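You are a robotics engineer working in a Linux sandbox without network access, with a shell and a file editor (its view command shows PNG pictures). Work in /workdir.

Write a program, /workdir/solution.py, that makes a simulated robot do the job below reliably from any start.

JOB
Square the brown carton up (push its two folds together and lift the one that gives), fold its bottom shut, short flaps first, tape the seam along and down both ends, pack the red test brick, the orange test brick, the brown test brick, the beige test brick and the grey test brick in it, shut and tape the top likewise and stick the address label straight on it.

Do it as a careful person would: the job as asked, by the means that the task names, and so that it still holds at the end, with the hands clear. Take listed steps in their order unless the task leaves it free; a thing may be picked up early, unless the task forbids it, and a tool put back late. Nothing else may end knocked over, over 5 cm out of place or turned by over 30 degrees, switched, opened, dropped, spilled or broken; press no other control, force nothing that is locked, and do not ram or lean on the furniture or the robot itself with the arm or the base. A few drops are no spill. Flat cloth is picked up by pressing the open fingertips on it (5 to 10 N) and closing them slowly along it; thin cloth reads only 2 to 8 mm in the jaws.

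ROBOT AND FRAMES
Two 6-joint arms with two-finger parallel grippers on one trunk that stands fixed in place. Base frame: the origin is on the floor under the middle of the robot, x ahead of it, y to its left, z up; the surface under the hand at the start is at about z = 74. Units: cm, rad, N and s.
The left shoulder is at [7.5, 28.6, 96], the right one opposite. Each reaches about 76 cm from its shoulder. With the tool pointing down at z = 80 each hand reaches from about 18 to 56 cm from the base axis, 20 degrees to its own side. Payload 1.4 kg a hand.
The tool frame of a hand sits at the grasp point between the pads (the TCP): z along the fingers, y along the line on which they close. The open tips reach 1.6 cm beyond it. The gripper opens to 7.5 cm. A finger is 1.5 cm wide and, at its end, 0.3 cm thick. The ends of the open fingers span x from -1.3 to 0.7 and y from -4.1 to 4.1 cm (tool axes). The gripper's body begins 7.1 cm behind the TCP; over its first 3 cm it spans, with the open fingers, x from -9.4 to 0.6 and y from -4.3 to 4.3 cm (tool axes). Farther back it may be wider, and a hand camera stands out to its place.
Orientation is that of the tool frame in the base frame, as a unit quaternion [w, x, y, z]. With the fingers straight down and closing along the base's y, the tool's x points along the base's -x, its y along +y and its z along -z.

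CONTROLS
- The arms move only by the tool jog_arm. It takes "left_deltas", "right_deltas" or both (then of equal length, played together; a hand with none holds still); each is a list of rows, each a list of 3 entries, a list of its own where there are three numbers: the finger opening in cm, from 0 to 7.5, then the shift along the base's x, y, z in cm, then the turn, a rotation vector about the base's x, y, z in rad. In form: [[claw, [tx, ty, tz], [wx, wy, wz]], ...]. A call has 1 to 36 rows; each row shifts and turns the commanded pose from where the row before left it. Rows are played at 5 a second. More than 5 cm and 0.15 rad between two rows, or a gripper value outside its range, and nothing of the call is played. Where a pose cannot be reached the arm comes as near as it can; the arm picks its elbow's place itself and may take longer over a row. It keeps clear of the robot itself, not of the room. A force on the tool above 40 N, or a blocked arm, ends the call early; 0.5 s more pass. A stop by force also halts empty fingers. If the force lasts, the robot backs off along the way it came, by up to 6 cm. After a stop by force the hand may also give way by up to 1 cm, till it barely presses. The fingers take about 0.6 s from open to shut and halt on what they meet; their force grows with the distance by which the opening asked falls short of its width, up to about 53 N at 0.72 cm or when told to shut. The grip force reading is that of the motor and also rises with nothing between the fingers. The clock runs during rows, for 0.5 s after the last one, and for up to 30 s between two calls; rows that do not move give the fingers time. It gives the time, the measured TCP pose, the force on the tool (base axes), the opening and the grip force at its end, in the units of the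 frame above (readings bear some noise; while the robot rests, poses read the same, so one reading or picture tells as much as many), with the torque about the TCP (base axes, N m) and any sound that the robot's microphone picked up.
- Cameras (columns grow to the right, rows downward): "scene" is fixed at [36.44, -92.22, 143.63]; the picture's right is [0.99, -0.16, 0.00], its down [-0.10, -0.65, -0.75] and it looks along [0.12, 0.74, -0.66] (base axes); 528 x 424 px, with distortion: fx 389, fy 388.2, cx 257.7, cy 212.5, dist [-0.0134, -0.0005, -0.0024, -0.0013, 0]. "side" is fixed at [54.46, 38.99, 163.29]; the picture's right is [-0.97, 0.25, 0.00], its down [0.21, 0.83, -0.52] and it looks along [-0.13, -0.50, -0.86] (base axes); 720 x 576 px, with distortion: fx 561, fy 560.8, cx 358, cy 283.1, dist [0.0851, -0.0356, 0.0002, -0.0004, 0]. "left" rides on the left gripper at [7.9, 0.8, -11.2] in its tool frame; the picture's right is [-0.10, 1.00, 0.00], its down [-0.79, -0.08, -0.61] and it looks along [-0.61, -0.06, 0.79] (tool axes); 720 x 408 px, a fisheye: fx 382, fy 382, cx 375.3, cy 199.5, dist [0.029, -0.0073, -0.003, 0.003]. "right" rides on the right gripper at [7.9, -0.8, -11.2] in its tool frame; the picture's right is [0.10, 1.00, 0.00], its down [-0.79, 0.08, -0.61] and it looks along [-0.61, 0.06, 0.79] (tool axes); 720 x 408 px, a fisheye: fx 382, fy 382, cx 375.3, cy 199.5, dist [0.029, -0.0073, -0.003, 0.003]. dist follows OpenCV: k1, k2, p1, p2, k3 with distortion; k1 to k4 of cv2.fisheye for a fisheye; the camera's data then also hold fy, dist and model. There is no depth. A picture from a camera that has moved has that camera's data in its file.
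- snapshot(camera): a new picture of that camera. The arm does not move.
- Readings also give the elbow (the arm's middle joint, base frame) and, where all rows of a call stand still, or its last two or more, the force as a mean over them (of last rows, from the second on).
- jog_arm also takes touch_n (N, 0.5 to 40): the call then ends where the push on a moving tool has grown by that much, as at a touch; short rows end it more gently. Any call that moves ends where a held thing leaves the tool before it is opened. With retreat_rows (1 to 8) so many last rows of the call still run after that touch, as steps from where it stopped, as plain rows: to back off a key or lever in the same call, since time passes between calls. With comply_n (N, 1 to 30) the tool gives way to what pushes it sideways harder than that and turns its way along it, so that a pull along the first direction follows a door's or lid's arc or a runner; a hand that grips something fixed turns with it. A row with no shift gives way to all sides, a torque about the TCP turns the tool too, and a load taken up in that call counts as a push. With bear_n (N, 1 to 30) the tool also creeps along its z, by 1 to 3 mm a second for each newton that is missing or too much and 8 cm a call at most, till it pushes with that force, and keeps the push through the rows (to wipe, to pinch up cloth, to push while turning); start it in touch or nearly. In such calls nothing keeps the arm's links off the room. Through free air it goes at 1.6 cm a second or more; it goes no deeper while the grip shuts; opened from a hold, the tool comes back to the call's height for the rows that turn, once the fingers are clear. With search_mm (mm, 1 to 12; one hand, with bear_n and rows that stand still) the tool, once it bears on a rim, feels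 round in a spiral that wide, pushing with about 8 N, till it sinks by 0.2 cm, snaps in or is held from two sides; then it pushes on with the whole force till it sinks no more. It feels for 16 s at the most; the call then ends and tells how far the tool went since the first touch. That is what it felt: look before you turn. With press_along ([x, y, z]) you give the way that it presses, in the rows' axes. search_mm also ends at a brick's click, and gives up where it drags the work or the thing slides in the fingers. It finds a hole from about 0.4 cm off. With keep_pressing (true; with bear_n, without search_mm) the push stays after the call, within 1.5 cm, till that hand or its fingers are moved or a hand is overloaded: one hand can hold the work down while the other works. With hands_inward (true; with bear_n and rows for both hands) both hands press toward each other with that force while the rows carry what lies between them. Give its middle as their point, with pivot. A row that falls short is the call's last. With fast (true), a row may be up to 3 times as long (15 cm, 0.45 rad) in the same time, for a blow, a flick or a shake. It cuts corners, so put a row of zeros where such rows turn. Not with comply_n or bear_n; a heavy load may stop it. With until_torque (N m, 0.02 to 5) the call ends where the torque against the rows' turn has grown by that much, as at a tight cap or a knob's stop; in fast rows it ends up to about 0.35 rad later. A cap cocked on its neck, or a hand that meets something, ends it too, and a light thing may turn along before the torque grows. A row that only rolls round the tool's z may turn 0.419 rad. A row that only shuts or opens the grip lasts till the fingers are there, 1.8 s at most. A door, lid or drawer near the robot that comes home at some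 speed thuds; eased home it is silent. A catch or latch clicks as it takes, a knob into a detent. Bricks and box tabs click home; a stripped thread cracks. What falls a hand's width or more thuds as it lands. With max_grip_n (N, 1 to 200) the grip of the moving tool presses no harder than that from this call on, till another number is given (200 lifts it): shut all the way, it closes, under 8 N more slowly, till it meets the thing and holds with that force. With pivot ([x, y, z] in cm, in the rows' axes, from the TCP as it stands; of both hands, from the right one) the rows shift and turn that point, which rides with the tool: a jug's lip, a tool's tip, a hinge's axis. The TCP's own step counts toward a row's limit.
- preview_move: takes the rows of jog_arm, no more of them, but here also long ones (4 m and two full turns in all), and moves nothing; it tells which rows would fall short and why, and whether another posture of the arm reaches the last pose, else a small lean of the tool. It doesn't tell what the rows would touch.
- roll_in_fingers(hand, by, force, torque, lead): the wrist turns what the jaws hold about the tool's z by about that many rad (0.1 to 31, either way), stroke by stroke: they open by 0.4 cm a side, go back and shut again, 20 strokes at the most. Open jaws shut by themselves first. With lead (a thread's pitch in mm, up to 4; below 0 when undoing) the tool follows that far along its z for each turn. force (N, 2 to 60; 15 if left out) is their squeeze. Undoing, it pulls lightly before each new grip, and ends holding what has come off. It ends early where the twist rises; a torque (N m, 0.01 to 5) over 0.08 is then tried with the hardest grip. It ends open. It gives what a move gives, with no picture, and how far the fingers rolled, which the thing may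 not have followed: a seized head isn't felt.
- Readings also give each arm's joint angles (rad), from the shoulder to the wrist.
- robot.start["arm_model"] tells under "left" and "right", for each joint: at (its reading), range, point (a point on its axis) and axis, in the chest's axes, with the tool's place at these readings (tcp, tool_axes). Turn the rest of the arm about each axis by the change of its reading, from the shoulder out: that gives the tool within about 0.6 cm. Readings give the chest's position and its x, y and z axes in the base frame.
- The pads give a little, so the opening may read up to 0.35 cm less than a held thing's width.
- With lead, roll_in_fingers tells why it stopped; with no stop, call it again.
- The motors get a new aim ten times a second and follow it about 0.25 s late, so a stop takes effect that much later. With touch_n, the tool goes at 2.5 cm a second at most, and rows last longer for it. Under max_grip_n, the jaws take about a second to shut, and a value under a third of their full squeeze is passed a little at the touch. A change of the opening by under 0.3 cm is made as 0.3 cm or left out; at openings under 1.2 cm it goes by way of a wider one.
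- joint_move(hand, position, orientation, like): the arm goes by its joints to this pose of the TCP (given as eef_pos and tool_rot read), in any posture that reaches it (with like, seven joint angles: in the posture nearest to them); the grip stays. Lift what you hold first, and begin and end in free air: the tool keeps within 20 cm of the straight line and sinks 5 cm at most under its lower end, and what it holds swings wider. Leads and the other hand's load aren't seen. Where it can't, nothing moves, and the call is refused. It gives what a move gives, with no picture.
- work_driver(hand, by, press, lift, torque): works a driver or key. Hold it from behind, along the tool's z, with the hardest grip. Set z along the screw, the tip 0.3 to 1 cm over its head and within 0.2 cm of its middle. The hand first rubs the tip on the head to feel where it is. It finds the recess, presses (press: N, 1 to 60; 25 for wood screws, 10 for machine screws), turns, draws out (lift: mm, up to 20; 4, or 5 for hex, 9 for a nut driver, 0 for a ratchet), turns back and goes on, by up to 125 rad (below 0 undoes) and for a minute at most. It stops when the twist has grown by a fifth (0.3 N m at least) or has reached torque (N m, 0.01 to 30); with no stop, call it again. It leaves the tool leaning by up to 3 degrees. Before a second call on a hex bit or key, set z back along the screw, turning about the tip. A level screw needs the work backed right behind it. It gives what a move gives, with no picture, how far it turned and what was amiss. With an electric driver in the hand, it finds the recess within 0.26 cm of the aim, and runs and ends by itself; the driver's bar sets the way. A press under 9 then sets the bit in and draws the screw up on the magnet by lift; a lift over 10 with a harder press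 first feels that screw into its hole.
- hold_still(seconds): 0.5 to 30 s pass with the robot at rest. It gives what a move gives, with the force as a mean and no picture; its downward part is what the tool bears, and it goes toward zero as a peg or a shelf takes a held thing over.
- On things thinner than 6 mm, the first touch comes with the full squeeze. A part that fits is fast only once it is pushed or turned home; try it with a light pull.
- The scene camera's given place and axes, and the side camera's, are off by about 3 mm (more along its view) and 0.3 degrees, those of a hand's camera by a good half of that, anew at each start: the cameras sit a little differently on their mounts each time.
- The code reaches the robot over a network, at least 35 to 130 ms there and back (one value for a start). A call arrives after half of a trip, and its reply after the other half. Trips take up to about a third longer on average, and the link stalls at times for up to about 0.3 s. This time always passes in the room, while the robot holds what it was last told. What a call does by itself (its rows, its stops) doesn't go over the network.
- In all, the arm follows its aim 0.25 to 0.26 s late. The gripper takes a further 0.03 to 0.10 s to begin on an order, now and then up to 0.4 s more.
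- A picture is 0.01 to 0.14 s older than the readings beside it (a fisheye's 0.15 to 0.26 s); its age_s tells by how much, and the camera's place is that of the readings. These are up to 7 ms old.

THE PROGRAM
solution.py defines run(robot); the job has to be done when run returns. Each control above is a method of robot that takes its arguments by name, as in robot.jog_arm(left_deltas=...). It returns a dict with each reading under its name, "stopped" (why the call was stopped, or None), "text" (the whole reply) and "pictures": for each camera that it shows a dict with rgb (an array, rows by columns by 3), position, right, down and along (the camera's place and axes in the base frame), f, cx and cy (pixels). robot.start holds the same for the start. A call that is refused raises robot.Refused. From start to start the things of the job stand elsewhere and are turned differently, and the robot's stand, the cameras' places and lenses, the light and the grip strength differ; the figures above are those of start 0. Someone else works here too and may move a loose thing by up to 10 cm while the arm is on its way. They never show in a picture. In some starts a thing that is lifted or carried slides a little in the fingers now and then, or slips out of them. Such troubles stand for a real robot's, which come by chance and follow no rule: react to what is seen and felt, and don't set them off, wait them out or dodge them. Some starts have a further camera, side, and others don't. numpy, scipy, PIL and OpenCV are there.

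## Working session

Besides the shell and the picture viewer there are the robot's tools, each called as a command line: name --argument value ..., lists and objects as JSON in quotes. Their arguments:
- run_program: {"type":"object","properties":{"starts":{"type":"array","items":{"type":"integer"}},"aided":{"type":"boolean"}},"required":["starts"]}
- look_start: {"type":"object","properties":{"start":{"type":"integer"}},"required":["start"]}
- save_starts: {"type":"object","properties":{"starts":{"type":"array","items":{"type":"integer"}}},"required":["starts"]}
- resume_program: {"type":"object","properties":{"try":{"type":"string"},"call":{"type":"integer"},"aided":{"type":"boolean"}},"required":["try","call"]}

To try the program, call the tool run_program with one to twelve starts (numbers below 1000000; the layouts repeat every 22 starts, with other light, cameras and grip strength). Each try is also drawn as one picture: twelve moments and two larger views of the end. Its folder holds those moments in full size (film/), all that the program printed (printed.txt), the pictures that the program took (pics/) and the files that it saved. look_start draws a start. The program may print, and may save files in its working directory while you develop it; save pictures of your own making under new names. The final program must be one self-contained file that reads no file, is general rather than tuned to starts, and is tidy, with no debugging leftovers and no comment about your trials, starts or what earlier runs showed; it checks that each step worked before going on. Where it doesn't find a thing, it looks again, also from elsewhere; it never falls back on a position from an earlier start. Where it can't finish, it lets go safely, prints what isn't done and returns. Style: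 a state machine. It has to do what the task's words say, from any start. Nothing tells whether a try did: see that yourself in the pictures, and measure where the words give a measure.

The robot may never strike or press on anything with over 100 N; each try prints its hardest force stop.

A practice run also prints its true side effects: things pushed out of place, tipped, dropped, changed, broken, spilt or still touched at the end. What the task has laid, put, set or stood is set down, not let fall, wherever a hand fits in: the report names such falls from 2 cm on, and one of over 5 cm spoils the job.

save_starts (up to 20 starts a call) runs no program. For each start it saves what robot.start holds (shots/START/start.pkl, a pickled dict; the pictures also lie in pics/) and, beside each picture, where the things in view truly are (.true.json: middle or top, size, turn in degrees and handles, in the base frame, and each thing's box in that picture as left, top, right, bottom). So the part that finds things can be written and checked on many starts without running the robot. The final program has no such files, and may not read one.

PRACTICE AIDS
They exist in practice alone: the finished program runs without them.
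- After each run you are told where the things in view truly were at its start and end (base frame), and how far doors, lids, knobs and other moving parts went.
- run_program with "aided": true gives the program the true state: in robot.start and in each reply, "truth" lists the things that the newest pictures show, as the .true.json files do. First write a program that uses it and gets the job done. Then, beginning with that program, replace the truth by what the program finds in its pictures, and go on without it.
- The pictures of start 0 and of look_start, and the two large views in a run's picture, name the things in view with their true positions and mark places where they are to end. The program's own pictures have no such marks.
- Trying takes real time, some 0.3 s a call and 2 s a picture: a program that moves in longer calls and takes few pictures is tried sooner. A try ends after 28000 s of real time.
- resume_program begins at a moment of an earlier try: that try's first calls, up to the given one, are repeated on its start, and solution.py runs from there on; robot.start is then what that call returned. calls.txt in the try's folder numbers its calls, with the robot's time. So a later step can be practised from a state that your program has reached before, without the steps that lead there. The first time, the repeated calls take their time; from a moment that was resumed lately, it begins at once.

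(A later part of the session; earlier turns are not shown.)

run_program --starts '[66,71,73,68]' --aided true

```text
start 66: the program ran to its end; ended at 114 s after 54 calls; force stops 0; side effects: none; picture: runs/053_start66/film.png
truly, at the start (base frame, cm): brown carton middle [46.6, -28.2, 74.2], turned -61.0 degrees; test brick middle [32.8, -7.7, 75.6], turned -122.0 degrees; brown carton inside top [42.7, -30.3, 82.8], turned -61.0 degrees; test brick middle [44.5, -3.2, 75.6], turned -171.0 degrees; test brick middle [46.0, 20.8, 75.6], turned 151.0 degrees; test brick middle [36.4, 11.6, 75.6], turned -100.0 degrees; test brick middle [45.9, 7.2, 75.6], turned -55.0 degrees; address label middle [58.7, -6.2, 81.5], turned -91.0 degrees; brown carton left bottom flap middle [37.0, -29.4, 74.9], turned to 0.0 degrees (shut 90.0, open 0.0); brown carton left wall middle [44.9, -25.1, 74.9], turned to 2.0 degrees (shut 90.0, open 0.0); brown carton front bottom flap middle [38.3, -32.7, 74.2], turned to 0.0 degrees (shut 90.0, open 0.0); brown carton left top flap middle [52.8, -20.8, 74.9], turned to 0.0 degrees (shut 90.0, open 0.0); brown carton front top flap middle [54.8, -23.7, 74.2], turned to 0.0 degrees (shut 90.0, open 0.0); brown carton back bottom flap middle [46.5, -47.6, 75.2], turned to 0.0 degrees (shut 90.0, open 0.0); brown carton back wall middle [54.7, -43.1, 75.2], turned to 178.0 degrees (shut 90.0, open 0.0); label feeder middle [61.3, -6.2, 77.7], turned -91.0 degrees
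truly, at the end (base frame, cm): brown carton middle [39.5, -31.4, 74.2], turned -80.0 degrees; test brick middle [32.8, -7.7, 75.6], turned -122.0 degrees; brown carton inside top [35.1, -32.2, 82.8], turned -80.0 degrees; test brick middle [44.5, -3.2, 75.6], turned -171.0 degrees; test brick middle [46.0, 20.8, 75.6], turned 151.0 degrees; test brick middle [36.4, 11.6, 75.6], turned -100.0 degrees; test brick middle [45.9, 7.2, 75.6], turned -55.0 degrees; address label middle [58.7, -6.2, 81.5], turned -91.0 degrees; brown carton back wall middle [42.3, -48.2, 75.2], turned to 178.0 degrees (shut 90.0, open 0.0); brown carton back bottom flap middle [33.1, -49.7, 75.2], turned to 0.0 degrees (shut 90.0, open 0.0); brown carton front bottom flap middle [30.3, -33.0, 74.2], turned to 0.1 degrees (shut 90.0, open 0.0); brown carton left wall middle [38.9, -28.0, 74.9], turned to 2.0 degrees (shut 90.0, open 0.0); brown carton left bottom flap middle [30.1, -29.5, 74.9], turned to 0.0 degrees (shut 90.0, open 0.0); brown carton back top flap middle [51.6, -46.6, 75.2], turned to 0.0 degrees (shut 90.0, open 0.0); brown carton front top flap middle [48.8, -29.9, 74.2], turned to 0.0 degrees (shut 90.0, open 0.0); brown carton left top flap middle [47.8, -26.5, 74.9], turned to 0.0 degrees (shut 90.0, open 0.0)
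truly, parts that move: brown carton left bottom flap turns from 90 (shut) to 0 (open) degrees: 0 at the start, 0 to 0 on the way, 0 at the end; brown carton left wall turns from 90 (shut) to 0 (open) degrees: 2 at the start, 2 to 2 on the way, 2 at the end; brown carton front bottom flap turns from 90 (shut) to 0 (open) degrees: 0 at the start, 0 to 0.1 on the way, 0.1 at the end; brown carton left top flap turns from 90 (shut) to 0 (open) degrees: 0 at the start, 0 to 0 on the way, 0 at the end; brown carton front top flap turns from 90 (shut) to 0 (open) degrees: 0 at the start, 0 to 0 on the way, 0 at the end; brown carton back bottom flap turns from 90 (shut) to 0 (open) degrees: 0 at the start, 0 to 0 on the way, 0 at the end; brown carton back wall turns from 90 (shut) to 0 (open) degrees: 178 at the start, 178 to 178 on the way, 178 at the end; brown carton back top flap turns from 90 (shut) to 0 (open) degrees: 0 at the start, 0 to 0 on the way, 0 at the end

start 71: the program ran to its end; ended at 265 s after 125 calls; force stops 2, the hardest at 40 N; side effects: none; picture: runs/053_start71/film.png
truly, at the start (base frame, cm): test brick middle [41.5, 0.0, 75.6], turned 161.0 degrees; brown carton inside top [47.5, -26.5, 82.8], turned -90.0 degrees; test brick middle [62.4, 11.6, 75.6], turned 161.0 degrees; test brick middle [46.0, -10.4, 75.6], turned 5.0 degrees; test brick middle [50.2, 13.1, 75.6], turned 167.0 degrees; test brick middle [55.0, -6.0, 75.6], turned -97.0 degrees; address label middle [63.5, -2.0, 81.5], turned -90.0 degrees; brown carton left bottom flap middle [43.0, -23.0, 74.9], turned to 0.0 degrees (shut 90.0, open 0.0); brown carton front bottom flap middle [42.6, -26.5, 74.2], turned to 0.0 degrees (shut 90.0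, open 0.0); brown carton left wall middle [52.0, -23.0, 74.9], turned to 2.0 degrees (shut 90.0, open 0.0); brown carton back bottom flap middle [42.6, -43.5, 75.2], turned to 0.0 degrees (shut 90.0, open 0.0); brown carton right bottom flap middle [43.0, -47.0, 74.5], turned to -0.0 degrees (shut 90.0, open 0.0); brown carton left top flap middle [61.0, -23.0, 74.9], turned to 0.0 degrees (shut 90.0, open 0.0); label feeder middle [66.1, -2.0, 77.7], turned -90.0 degrees; brown carton front top flap middle [61.4, -26.5, 74.2], turned to 0.0 degrees (shut 90.0, open 0.0); brown carton back wall middle [52.0, -43.5, 75.2], turned to 178.0 degrees (shut 90.0, open 0.0)
truly, at the end (base frame, cm): brown carton middle [54.2, 0.8, 74.2], turned -131.0 degrees; test brick middle [43.5, 14.9, 75.6], turned -154.0 degrees; brown carton inside top [50.8, 3.7, 82.8], turned -131.0 degrees; test brick middle [66.0, 18.4, 75.6], turned -173.0 degrees; test brick middle [59.7, 14.7, 75.6], turned -37.0 degrees; test brick middle [53.1, 20.8, 75.6], turned -175.0 degrees; test brick middle [66.9, 11.8, 75.6], turned -131.0 degrees; address label middle [73.4, 8.2, 81.5], turned -96.0 degrees; brown carton right top flap middle [47.5, -20.6, 74.5], turned to -0.0 degrees (shut 90.0, open 0.0); brown carton left bottom flap middle [49.7, 9.3, 74.9], turned to -0.2 degrees (shut 90.0, open 0.0); brown carton front bottom flap middle [47.1, 7.0, 74.2], turned to 0.5 degrees (shut 90.0, open 0.0); brown carton back top flap middle [50.1, -18.2, 75.1], turned to 0.4 degrees (shut 90.0, open 0.0); brown carton right wall middle [40.7, -14.7, 74.5], turned to 2.0 degrees (shut 90.0, open 0.0); brown carton back wall middle [43.0, -12.0, 75.2], turned to 178.0 degrees (shut 90.0, open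 0.0); brown carton back bottom flap middle [35.9, -5.8, 75.1], turned to 0.2 degrees (shut 90.0, open 0.0); brown carton left wall middle [56.5, 3.4, 74.9], turned to 2.0 degrees (shut 90.0, open 0.0)
truly, parts that move: brown carton left bottom flap turns from 90 (shut) to 0 (open) degrees: 0 at the start, -0.2 to 0.2 on the way, -0.2 at the end; brown carton front bottom flap turns from 90 (shut) to 0 (open) degrees: 0 at the start, -0.1 to 0.5 on the way, 0.5 at the end; brown carton left wall turns from 90 (shut) to 0 (open) degrees: 2 at the start, 2 to 2 on the way, 2 at the end; brown carton back bottom flap turns from 90 (shut) to 0 (open) degrees: 0 at the start, -0.1 to 0.2 on the way, 0.2 at the end; brown carton right bottom flap turns from 90 (shut) to 0 (open) degrees: -0 at the start, -0 to 0.4 on the way, 0.1 at the end; brown carton left top flap turns from 90 (shut) to 0 (open) degrees: 0 at the start, -1.2 to 1 on the way, 1 at the end; brown carton front top flap turns from 90 (shut) to 0 (open) degrees: 0 at the start, -0.8 to 0.7 on the way, 0.1 at the end; brown carton back wall turns from 90 (shut) to 0 (open) degrees: 178 at the start, 177.9 to 178 on the way, 178 at the end

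start 73: the program ran to its end; ended at 290 s after 132 calls; force stops 2, the hardest at 40 N; side effects: carton is still touched; picture: runs/053_start73/film.png
truly, at the start (base frame, cm): brown carton middle [50.1, -11.3, 74.2], turned -84.0 degrees; test brick middle [37.3, 8.3, 75.6], turned 18.0 degrees; brown carton inside top [45.6, -11.8, 82.8], turned -84.0 degrees; test brick middle [45.7, 29.0, 75.6], turned 140.0 degrees; test brick middle [50.3, 7.1, 75.6], turned -167.0 degrees; test brick middle [34.4, 20.8, 75.6], turned -51.0 degrees; test brick middle [60.7, 28.6, 75.6], turned -28.0 degrees; address label middle [62.4, 12.2, 81.5], turned -108.0 degrees; brown carton left bottom flap middle [40.8, -8.7, 74.9], turned to 0.0 degrees (shut 90.0, open 0.0); brown carton front bottom flap middle [40.7, -12.3, 74.2], turned to 0.0 degrees (shut 90.0, open 0.0); brown carton left wall middle [49.7, -7.8, 74.9], turned to 2.0 degrees (shut 90.0, open 0.0); brown carton back bottom flap middle [42.4, -29.2, 75.2], turned to 0.0 degrees (shut 90.0, open 0.0); brown carton left top flap middle [58.7, -7.0, 74.9], turned to 0.0 degrees (shut 90.0, open 0.0); brown carton back wall middle [51.7, -28.3, 75.2], turned to 178.0 degrees (shut 90.0, open 0.0); brown carton front top flap middle [59.4, -10.4, 74.2], turned to 0.0 degrees (shut 90.0, open 0.0)
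truly, at the end (base frame, cm): brown carton middle [27.1, -40.1, 82.9], turned -42.0 degrees; test brick middle [37.3, 8.3, 75.6], turned 18.0 degrees; brown carton inside top [28.7, -38.3, 92.4], turned -42.0 degrees; test brick middle [45.7, 29.0, 75.6], turned 140.0 degrees; test brick middle [50.8, 8.8, 75.6], turned -173.0 degrees; test brick middle [34.4, 20.8, 75.6], turned -51.0 degrees; test brick middle [60.7, 28.6, 75.6], turned -28.0 degrees; address label middle [62.4, 12.2, 81.5], turned -108.0 degrees; brown carton right bottom flap middle [36.8, -50.3, 95.2], turned to -1.4 degrees (shut 90.0, open 0.0); brown carton back bottom flap middle [32.5, -39.3, 101.8], turned to 1.2 degrees (shut 90.0, open 0.0); brown carton right wall middle [41.3, -45.1, 89.3], turned to 78.1 degrees (shut 90.0, open 0.0); brown carton front bottom flap middle [22.4, -45.4, 89.1], turned to -0.7 degrees (shut 90.0, open 0.0); brown carton back wall middle [37.2, -34.0, 95.7], turned to 101.9 degrees (shut 90.0, open 0.0); brown carton left bottom flap middle [18.6, -34.0, 95.3], turned to 0.3 degrees (shut 90.0, open 0.0); brown carton right top flap middle [45.7, -40.1, 83.4], turned to 0.6 degrees (shut 90.0, open 0.0); brown carton left wall middle [23.1, -28.9, 89.4], turned to 78.1 degrees (shut 90.0, open 0.0)
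truly, parts that move: brown carton left bottom flap turns from 90 (shut) to 0 (open) degrees: 0 at the start, 0 to 0.5 on the way, 0.3 at the end; brown carton front bottom flap turns from 90 (shut) to 0 (open) degrees: 0 at the start, -0.7 to 0.4 on the way, -0.7 at the end; brown carton left wall turns from 90 (shut) to 0 (open) degrees: 2 at the start, 2 to 135 on the way, 78.1 at the end; brown carton back bottom flap turns from 90 (shut) to 0 (open) degrees: 0 at the start, -7.3 to 14.3 on the way, 1.2 at the end; brown carton left top flap turns from 90 (shut) to 0 (open) degrees: 0 at the start, -0.1 to 0.1 on the way, -0.1 at the end; brown carton back wall turns from 90 (shut) to 0 (open) degrees: 178 at the start, 45 to 178 on the way, 101.9 at the end; brown carton front top flap turns from 90 (shut) to 0 (open) degrees: 0 at the start, 0 to 0.5 on the way, 0.4 at the end; brown carton back top flap turns from 90 (shut) to 0 (open) degrees: 0 at the start, -0.6 to 7.3 on the way, 0.1 at the end

start 68: the program ran to its end; ended at 239 s after 111 calls; force stops 2, the hardest at 40 N; side effects: carton is still touched; picture: runs/053_start68/film.png
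truly, at the start (base frame, cm): brown carton middle [39.5, -18.5, 74.2], turned -87.0 degrees; test brick middle [43.3, 2.9, 75.6], turned 3.0 degrees; brown carton inside top [35.0, -18.7, 82.8], turned -87.0 degrees; test brick middle [38.9, 29.4, 75.6], turned -157.0 degrees; test brick middle [34.8, 11.8, 75.6], turned 168.0 degrees; test brick middle [41.8, 20.4, 75.6], turned -12.0 degrees; test brick middle [48.8, 12.8, 75.6], turned -180.0 degrees; address label middle [60.8, 5.7, 81.5], turned -71.0 degrees; brown carton left bottom flap middle [30.3, -15.5, 74.9], turned to 0.0 degrees (shut 90.0, open 0.0); brown carton left wall middle [39.3, -15.0, 74.9], turned to 2.0 degrees (shut 90.0, open 0.0); brown carton front bottom flap middle [30.1, -19.0, 74.2], turned to 0.0 degrees (shut 90.0, open 0.0); brown carton left top flap middle [48.3, -14.4, 74.9], turned to 0.0 degrees (shut 90.0, open 0.0); brown carton front top flap middle [48.9, -17.9, 74.2], turned to 0.0 degrees (shut 90.0, open 0.0); brown carton back bottom flap middle [31.1, -36.0, 75.2], turned to 0.0 degrees (shut 90.0, open 0.0); brown carton back wall middle [40.5, -35.4, 75.2], turned to 178.0 degrees (shut 90.0, open 0.0); brown carton right bottom flap middle [31.7, -39.4, 74.5], turned to -0.0 degrees (shut 90.0, open 0.0)
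truly, at the end (base frame, cm): brown carton middle [27.0, -40.9, 83.1], turned -41.0 degrees; test brick middle [43.1, 4.9, 75.6], turned 17.0 degrees; brown carton inside top [28.7, -39.0, 92.5], turned -41.0 degrees; test brick middle [38.9, 29.4, 75.6], turned -157.0 degrees; test brick middle [34.8, 11.8, 75.6], turned 168.0 degrees; test brick middle [41.8, 20.4, 75.6], turned -12.0 degrees; test brick middle [48.8, 12.8, 75.6], turned -180.0 degrees; address label middle [60.8, 5.7, 81.5], turned -71.0 degrees; brown carton right bottom flap middle [36.9, -50.9, 95.3], turned to -1.4 degrees (shut 90.0, open 0.0); brown carton back bottom flap middle [32.6, -39.9, 101.9], turned to 0.5 degrees (shut 90.0, open 0.0); brown carton right wall middle [41.3, -45.8, 89.3], turned to 77.9 degrees (shut 90.0, open 0.0); brown carton front bottom flap middle [22.4, -46.1, 89.3], turned to -0.8 degrees (shut 90.0, open 0.0); brown carton back wall middle [37.2, -34.6, 95.6], turned to 102.1 degrees (shut 90.0, open 0.0); brown carton left bottom flap middle [18.6, -34.7, 95.4], turned to 0.0 degrees (shut 90.0, open 0.0); brown carton right top flap middle [45.6, -40.8, 83.3], turned to 0.0 degrees (shut 90.0, open 0.0); brown carton left wall middle [23.0, -29.7, 89.4], turned to 77.9 degrees (shut 90.0, open 0.0)
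truly, parts that move: brown carton left bottom flap turns from 90 (shut) to 0 (open) degrees: 0 at the start, 0 to 0.1 on the way, 0 at the end; brown carton left wall turns from 90 (shut) to 0 (open) degrees: 2 at the start, 2 to 102.3 on the way, 77.9 at the end; brown carton front bottom flap turns from 90 (shut) to 0 (open) degrees: 0 at the start, -0.8 to 1.3 on the way, -0.8 at the end; brown carton left top flap turns from 90 (shut) to 0 (open) degrees: 0 at the start, 0 to 0.1 on the way, 0.1 at the end; brown carton front top flap turns from 90 (shut) to 0 (open) degrees: 0 at the start, 0 to 0 on the way, 0 at the end; brown carton back bottom flap turns from 90 (shut) to 0 (open) degrees: 0 at the start, -8.5 to 13.6 on the way, 0.5 at the end; brown carton back wall turns from 90 (shut) to 0 (open) degrees: 178 at the start, 45 to 178 on the way, 102.1 at the end; brown carton right bottom flap turns from 90 (shut) to 0 (open) degrees: -0 at the start, -1.4 to -0 on the way, -1.4 at the end
```

```bash
cd /workdir; ls; ls runs | tail -12; wc -l src/*.py dev/*; cat dev/x
```

```text
__pycache__
dev
exps
pics
runs
shots
solution.py
src
start0
tmp
051_start9
052_start46
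052_start49
052_start50
052_start51
052_start55
052_start56
052_start60
053_start66
053_start68
053_start71
053_start73
  195 src/a_base.py
  131 src/b_rig.py
   42 src/c_clear.py
  163 src/c_shapes.py
  321 src/d_eyes.py
  107 src/e_job.py
   58 src/f_gun.py
  151 src/g_square.py
    5 src/z_job.py
   39 dev/cam.py
   41 dev/coll.py
   63 dev/common.py
   13 dev/crop.py
   22 dev/dry.py
   89 dev/harness.py
   17 dev/ident.py
   40 dev/kin.py
    3 dev/l
   16 dev/layouts.py
   11 dev/lib.py
    3 dev/o
   19 dev/sheet.py
   80 dev/vis.py
    5 dev/x
 1634 total
#!/bin/bash
# usage: dev/x [try call] < experiment source
cd /workdir; mkdir -p exps; n=$(ls exps | wc -l); cat > exps/e$n.py
if [ -n "$1" ]; then R="($((10#$1)), $2)"; else R=None; fi
(cat src/a_base.py src/b_rig.py $(ls src/[c-z]_*.py) dev/harness.py $(ls dev/common.py 2>/dev/null) exps/e$n.py; echo; echo "RESUME = $R") > solution.py; python3 -m py_compile solution.py && echo built e$n
```

```bash
cd /workdir; cat src/a_base.py src/b_rig.py src/c_clear.py
```

```text
import itertools
import math
import re
from functools import partial

import cv2
import numpy as np
from scipy.optimize import least_squares
from scipy.spatial.transform import Rotation

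X, Y, Z = np.eye(3)
HANDS = ("left", "right")
OPEN = 7.5
TABLE = 74.0
TIP = np.array([0, 0, 1.6])


def vec(*v):
    return np.array(v, float)


def unit(v):
    v = np.asarray(v, float)
    return v / np.linalg.norm(v)


def from_rotvec(v):
    return cv2.Rodrigues(np.array(v, float))[0]


def rotvec(R):
    return Rotation.from_matrix(R).as_rotvec()


def turn(axis, degrees):
    """Rotation matrix about an axis."""
    return from_rotvec(unit(axis) * math.radians(degrees))


def frame(z, x_hint):
    """Tool axes with the fingers along z and the camera's side towards x_hint."""
    z = unit(z)
    x = unit(np.asarray(x_hint, float) - z * np.dot(x_hint, z))
    return np.column_stack([x, np.cross(z, x), z])


def wrap(degrees, period=360.0):
    return (degrees + period / 2) % period - period / 2


class Pose:
    """A place and axes; a * b chains two poses, a(points) maps points."""

    def __init__(self, p=(0, 0, 0), R=None):
        self.p = np.array(p, float)
        self.R = np.eye(3) if R is None else np.array(R, float)

    def __mul__(self, other):
        return Pose(self.p + self.R @ other.p, self.R @ other.R)

    def __call__(self, points):
        return np.asarray(points, float) @ self.R.T + self.p

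    def inv(self):
        return Pose(-self.R.T @ self.p, self.R.T)

    def shifted(self, d):
        return Pose(self.p + np.asarray(d, float), self.R)

    def turned(self, R, about=None):
        about = self.p if about is None else np.asarray(about, float)
        return Pose(about + R @ (self.p - about), R @ self.R)

    def towards(self, other, t):
        return Pose(self.p + t * (other.p - self.p), from_rotvec(t * rotvec(other.R @ self.R.T)) @ self.R)

    def gap(self, other):
        """Distance in cm and angle in degrees to another pose."""
        return np.linalg.norm(other.p - self.p), math.degrees(np.linalg.norm(rotvec(other.R @ self.R.T)))


class Arm:
    """The six joints of one arm in closed form; the left arm mirrors the right."""

    LIMITS = np.array([[-148, 173], [-88, 118], [14, 175], [-88, 88], [2, 178], [-118, 118]], float)
    RESERVE = np.array([[3, -3], [3, -3], [12, -3], [3, -3], [3, -3], [3, -3]], float)
    SPRINGS = np.radians([8000, 8000, 8000, 1000, 1000, 1000])  # N cm per degree
    UPPER, FORE, FORE_TILT, WRIST, HAND, OFFSET = 26.4, 25.22, 13.76, 7.4, 16.63, 4.4

    def __init__(self, hand, error=np.zeros(9)):
        self.sign = 1 if hand == "right" else -1
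        self.calibrate(error)

    def calibrate(self, error):
        """error holds the degrees by which each joint stands beyond its reading, then the tool's shift in mid reach."""
        self.offsets = np.array(error[:6], float)
        self.limits = self.LIMITS + self.offsets[:, None]
        self.base = vec(6, -30 * self.sign, 96)
        middle = Pose((38, -18 * self.sign, 85), frame(-Z, -X))
        self.base = self.base + middle.p + error[6:9] - self.chain(self.solve(middle)[0] + self.offsets)[0].p

    def solve(self, pose):
        """Joint angles in degrees for a pose, and the reach left over in cm."""
        x, _, z = pose.R.T
        wrist = pose.p - self.OFFSET * x - self.HAND * z - self.base
        out = unit(vec(wrist[0], wrist[1], 0))
        pitch = math.atan2(-z[2], z @ out)
        yaw = math.asin(np.clip(z @ np.cross(Z, out), -1, 1))
        under = -math.sin(pitch) * out - math.cos(pitch) * Z
        roll = math.atan2(np.cross(under, x) @ z, under @ x)
        r, h = wrist @ out - 2 - self.WRIST * math.cos(pitch), wrist[2] + self.WRIST * math.sin(pitch)
        span = math.hypot(r, h)
        bend = math.acos(np.clip((span ** 2 - self.UPPER ** 2 - self.FORE ** 2) / (2 * self.UPPER * self.FORE), -1, 1))
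        lean = math.atan2(r, h) - math.atan2(self.FORE * math.sin(bend), self.UPPER + self.FORE * math.cos(bend))
        swing, lean, bend, pitch, yaw, roll = np.degrees([math.atan2(out[1], out[0]), lean, bend, pitch, yaw, roll])
        elbow = bend + self.FORE_TILT
        q = vec(self.sign * swing, lean, elbow, wrap(pitch - lean - elbow + 90), 90 - self.sign * yaw, self.sign * roll)
        return q, self.UPPER + self.FORE - span

    def chain(self, q):
        """The tool's pose at these joint angles, with each joint's axis and a point on it."""
        s = self.sign
        R, at = turn(Z, s * q[0]), self.base
        axes, points = [s * Z], [at]
        links = [(2 * X, Y, q[1]), (self.UPPER * Z, Y, q[2] - 90),
                 (self.FORE * (turn(Y, -self.FORE_TILT) @ X), Y, q[3]),
                 (self.WRIST * X, -s * Z, q[4] - 90), (0 * X, s * X, q[5])]
        for link, axis, angle in links:
            at = at + R @ link
            axes.append(R @ axis)
            points.append(at)
            R = R @ turn(axis, angle)
        tool = Pose(at, R) * Pose((self.HAND, 0, -self.OFFSET), frame(X, -Z))
        return tool, np.array(axes), np.array(points)

    def lean(self, pose, force, at=None):
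        """The command under which the soft arm rests at a pose while it exerts a force at a point."""
        q, _ = self.solve(pose)
        tool, axes, points = self.chain(q)
        at = pose(TIP) if at is None else at
        bent = self.chain(q + np.cross(axes, at - points) @ force / self.SPRINGS)[0]
        return bent * tool.inv() * pose

    def nearest(self, pose):
        """The pose itself if it is within reach, else one that keeps its fingertips and gives up some of its turn."""
        low, high = (self.limits + self.RESERVE).T
        q, spare = self.solve(pose)
        if spare > 0 and (low <= q).all() and (q <= high).all():
            return pose

        def miss(angles):
            tool = self.chain(angles)[0]
            return np.r_[tool(TIP) - pose(TIP), 4 * rotvec(tool.R @ pose.R.T)]

        return self.chain(least_squares(miss, np.clip(q, low + 0.1, high - 0.1), bounds=(low, high), max_nfev=25).x)[0]

    def margin(self, *poses):
        """Degrees to the nearest joint limit over these poses; a cm of spare reach counts as ten."""
        worst = np.inf
        for pose in poses:
            q, spare = self.solve(pose)
            worst = min(worst, (q - self.limits[:, 0]).min(), (self.limits[:, 1] - q).min(), 10 * spare)
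        return worst


ARMS = {hand: Arm(hand) for hand in HANDS}  # as they truly are, once calibrated
NOMINAL = {hand: Arm(hand) for hand in HANDS}  # as the robot takes them to be


def tip(R, point):
    """The tool pose with these axes whose fingertips are at a point."""
    return Pose(np.asarray(point, float) - R @ TIP, R)


def heading(azimuth, dip, camera=-Z):
    """Tool axes with the fingers pointing along an azimuth and so many degrees below the horizon."""
    return frame(turn(Z, azimuth) @ turn(Y, dip) @ X, camera)


def plumb(ahead, left):
    """Tool axes with the camera to the left and the fingers pointing down, swung ahead and left by so many degrees."""
    return turn(Y, -ahead) @ turn(X, left) @ frame(-Z, Y)


def level(point, yaw):
    return Pose(point, turn(Z, yaw))


def yaw_of(pose):
    return math.degrees(math.atan2(pose.R[1, 0], pose.R[0, 0]))


def nudge(step):
    """A small pose from a shift in cm and a rotation vector in degrees."""
    return Pose(step[:3], from_rotvec(np.radians(step[3:6])))


class Rig:
    """Both arms: keeps track of the poses aimed at and plays paths as rows, with the joints' friction made up for."""

    FRICTION = vec(0.27, 0.9, 0.35, 0.57, 0.47, 0.42)  # degrees by which each joint trails its command
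    SAG = vec(0, 0.15, -0.8, 0, 0, 0)

    def __init__(self, robot):
        self.robot = robot
        self.last = robot.start
        self.aim = {h: self.pose(h) for h in HANDS}
        self.sent = {h: self.reading(h) for h in HANDS}
        self.drag = {h: np.zeros(6) for h in HANDS}
        self.claw = {h: OPEN for h in HANDS}

    def reading(self, hand):
        w, x, y, z = self.last[hand + "_tool_rot"]
        return Pose(self.last[hand + "_eef_pos"], Rotation.from_quat([x, y, z, w]).as_matrix())

    def joints(self, hand):
        return np.degrees(np.delete(self.last[hand + "_joint angles"], 2))

    def pose(self, hand):
        return ARMS[hand].chain(self.joints(hand) + ARMS[hand].offsets)[0]

    def calibrate(self, hand, error):
        arm = ARMS[hand]
        motors = arm.solve(self.aim[hand])[0] - arm.offsets
        arm.calibrate(error)
        self.aim[hand] = arm.chain(motors + arm.offsets)[0]

    def force(self, hand):
        return np.array(self.last.get(hand + "_mean force", self.last[hand + "_wrist_force"]))

    def width(self, hand):
        return self.last[hand + "_grip_width"]

    def commands(self, hand, poses):
        """What to command for these poses: each joint leads by its friction, in the way that it goes."""
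        arm, out = ARMS[hand], []
        low, high = (arm.LIMITS + arm.RESERVE / 2).T
        before = arm.solve(self.aim[hand])[0]
        for pose in poses:
            q = arm.solve(pose)[0]
            self.drag[hand] = np.clip(self.drag[hand] + np.clip(3 * (q - before), -0.7, 0.7), -1, 1)
            motors = q - arm.offsets + self.drag[hand] * self.FRICTION + self.SAG
            out.append(NOMINAL[hand].chain(np.clip(motors, low, high))[0])
            before = q
        return out

    def even(self, paths):
        """The same paths with every step that is too long for a row split up."""
        out, before = {h: [] for h in paths}, dict(self.aim)
        for step in zip(*paths.values()):
            gaps = [before[h].gap(pose) for h, (pose, _) in zip(paths, step)]
            n = max(1, *(math.ceil(max(d / 3.6, a / 6.5)) for d, a in gaps))
            for h, (pose, claw) in zip(paths, step):
                out[h] += [(before[h].towards(pose, (i + 1) / n), claw) for i in range(n)]
                before[h] = pose
        return out

    def play(self, paths, **options):
        """Plays, for each hand named, a list of (pose, opening), one a row. Tells whether all rows ran."""
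        paths = {h: [(ARMS[h].nearest(pose), claw) for pose, claw in path] for h, path in paths.items()}
        count = max(len(path) for path in paths.values())
        paths = self.even({h: list(path) + [path[-1]] * (count - len(path)) for h, path in paths.items()})
        count = max(len(path) for path in paths.values())
        calls = -(-count // 36)
        size = -(-count // calls)
        for first in range(0, count, size):
            parts = {h: path[first:first + size] for h, path in paths.items()}
            sent = {h: self.commands(h, [pose for pose, _ in part]) for h, part in parts.items()}
            rows = {h + "_deltas": [[float(claw), (b.p - a.p).tolist(), rotvec(b.R @ a.R.T).tolist()]
                                    for a, b, (_, claw) in zip([self.sent[h]] + sent[h], sent[h], part)]
                    for h, part in parts.items()}
            self.last = self.robot.jog_arm(**rows, **options)
            short = re.search(r"out of reach.*?row (\d+)", self.last["text"])
            row = int(short[1]) - 1 if short else -1
            for hand, part in parts.items():
                self.aim[hand], self.sent[hand], self.claw[hand] = part[row][0], sent[hand][row], part[row][1]
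                if self.last["stopped"]:
                    self.aim[hand], self.sent[hand] = self.pose(hand), self.reading(hand)
            if self.last["stopped"] or short:
                return False
        return True

    def move(self, speed=3.0, spin=6.0, rest=1, claws=None, options=None, **goals):
        """Takes the hands named through their poses in straight lines, in step with each other."""
        goals = {h: [g] if isinstance(g, Pose) else list(g) for h, g in goals.items()}
        claws = {**self.claw, **(claws or {})}
        paths = {h: [] for h in goals}
        here = dict(self.aim)
        for k in range(max(len(g) for g in goals.values())):
            there = {h: g[min(k, len(g) - 1)] for h, g in goals.items()}
            gaps = [here[h].gap(there[h]) for h in goals]
            n = max(1, *(math.ceil(max(d / speed, a / spin) - 1e-6) for d, a in gaps))
            for h in goals:
                paths[h] += [(here[h].towards(there[h], (i + 1) / n), claws[h]) for i in range(n)]
            here = there
        return self.play({h: path + [path[-1]] * rest for h, path in paths.items()}, **(options or {}))

    def grip(self, hand, claw, rows=3, **options):
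        return self.play({hand: [(self.aim[hand], claw)] * rows}, **options)

    def wait(self, seconds):
        self.last = self.robot.hold_still(seconds=seconds)

    def glide(self, claws=None, **goals):
        """Takes the hands named to their poses with every joint turning evenly."""
        claws = {**self.claw, **(claws or {})}
        ends = {h: [ARMS[h].solve(ARMS[h].nearest(p))[0] for p in (self.aim[h], g)] for h, g in goals.items()}
        n = max(1, *(math.ceil(np.abs(b - a).max() / 6) for a, b in ends.values()))
        steps = np.r_[np.arange(1, n + 1) / n, 1]
        return self.play({h: [(ARMS[h].chain(a + t * (b - a))[0], claws[h]) for t in steps] for h, (a, b) in ends.items()})

    def settle(self, within=0.35, **expected):
        """In free air, corrects the command till the tools are read where they are expected."""
        expected = {hand: ARMS[hand].nearest(pose) for hand, pose in expected.items()}
        for _ in range(2):
            goals = {}
            for hand, pose in expected.items():
                distance, angle = self.pose(hand).gap(pose)
                if distance > within or angle > 2:
                    goals[hand] = self.aim[hand]
                    self.aim[hand] = self.pose(hand) * pose.inv() * self.aim[hand]
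                    self.sent[hand] = self.commands(hand, [self.aim[hand]])[0]
            if not goals:
                break
            self.move(**goals, speed=1.5)



class Block:
    """An upright or tilted box that the hands keep clear of."""

    def __init__(self, pose, size):
        self.pose, self.half = pose, np.asarray(size, float) / 2

    def distance(self, points):
        q = np.abs(self.pose.inv()(points)) - self.half
        return np.linalg.norm(np.maximum(q, 0), axis=-1) + np.minimum(q.max(-1), 0)


def finger_balls(opening):
    """Spheres (x, y, z, radius) in the tool frame that fill the two wedge-shaped fingers."""
    balls = []
    for t in np.linspace(0, 1, 9):
        r = 0.15 + 1.2 * t
        for x in np.linspace(0.7 - r, -1.3 - 8.1 * t + r, 2 + int(4 * t)):
            balls += [(x, side * (opening / 2 + r), 1.45 - 8.4 * t, r) for side in (1, -1)]
    return np.array(balls)


def arm_balls(hand, pose, opening):
    """Spheres in the base frame that fill the fingers, the hand, its camera, the wrist and the forearm."""
    arm = ARMS[hand]
    own = [(x, y, -8.6, 1.6) for x in (-7.9, -5.6, -3.2, -0.9) for y in (-2.8, 0, 2.8)]
    own += [(-4.4, 0, z, 3.1) for z in (-11.5, -14)]
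    own += [(x, -0.1 * arm.sign * x, -11.8, 0.7) for x in np.linspace(0, 7, 6)] + [(8.6, -0.8 * arm.sign, -12.1, 2.0)]
    balls = np.vstack([finger_balls(opening), own])
    balls[:, :3] = pose(balls[:, :3])
    _, axes, at = arm.chain(arm.solve(pose)[0])
    up, fore = -arm.sign * axes[4], unit(turn(axes[2], arm.FORE_TILT) @ (at[3] - at[2]))
    rest = [(*at[4], 3.6), (*(at[4] + 4 * up), 3.4), (*(at[4] + 7.5 * up), 3.0), (*at[3], 4.0)]
    rest += [(*(at[3] - t * fore), 3.2) for t in np.linspace(4, 24, 6)]
    rest += [(*(at[1] + t * (at[2] - at[1])), 4.2) for t in np.linspace(0, 1, 7)]
    return np.vstack([balls, rest])


def clearance(balls, blocks):
    """The least gap between spheres and blocks."""
    return min(((block.distance(balls[:, :3]) - balls[:, 3]).min() for block in blocks), default=np.inf)
```

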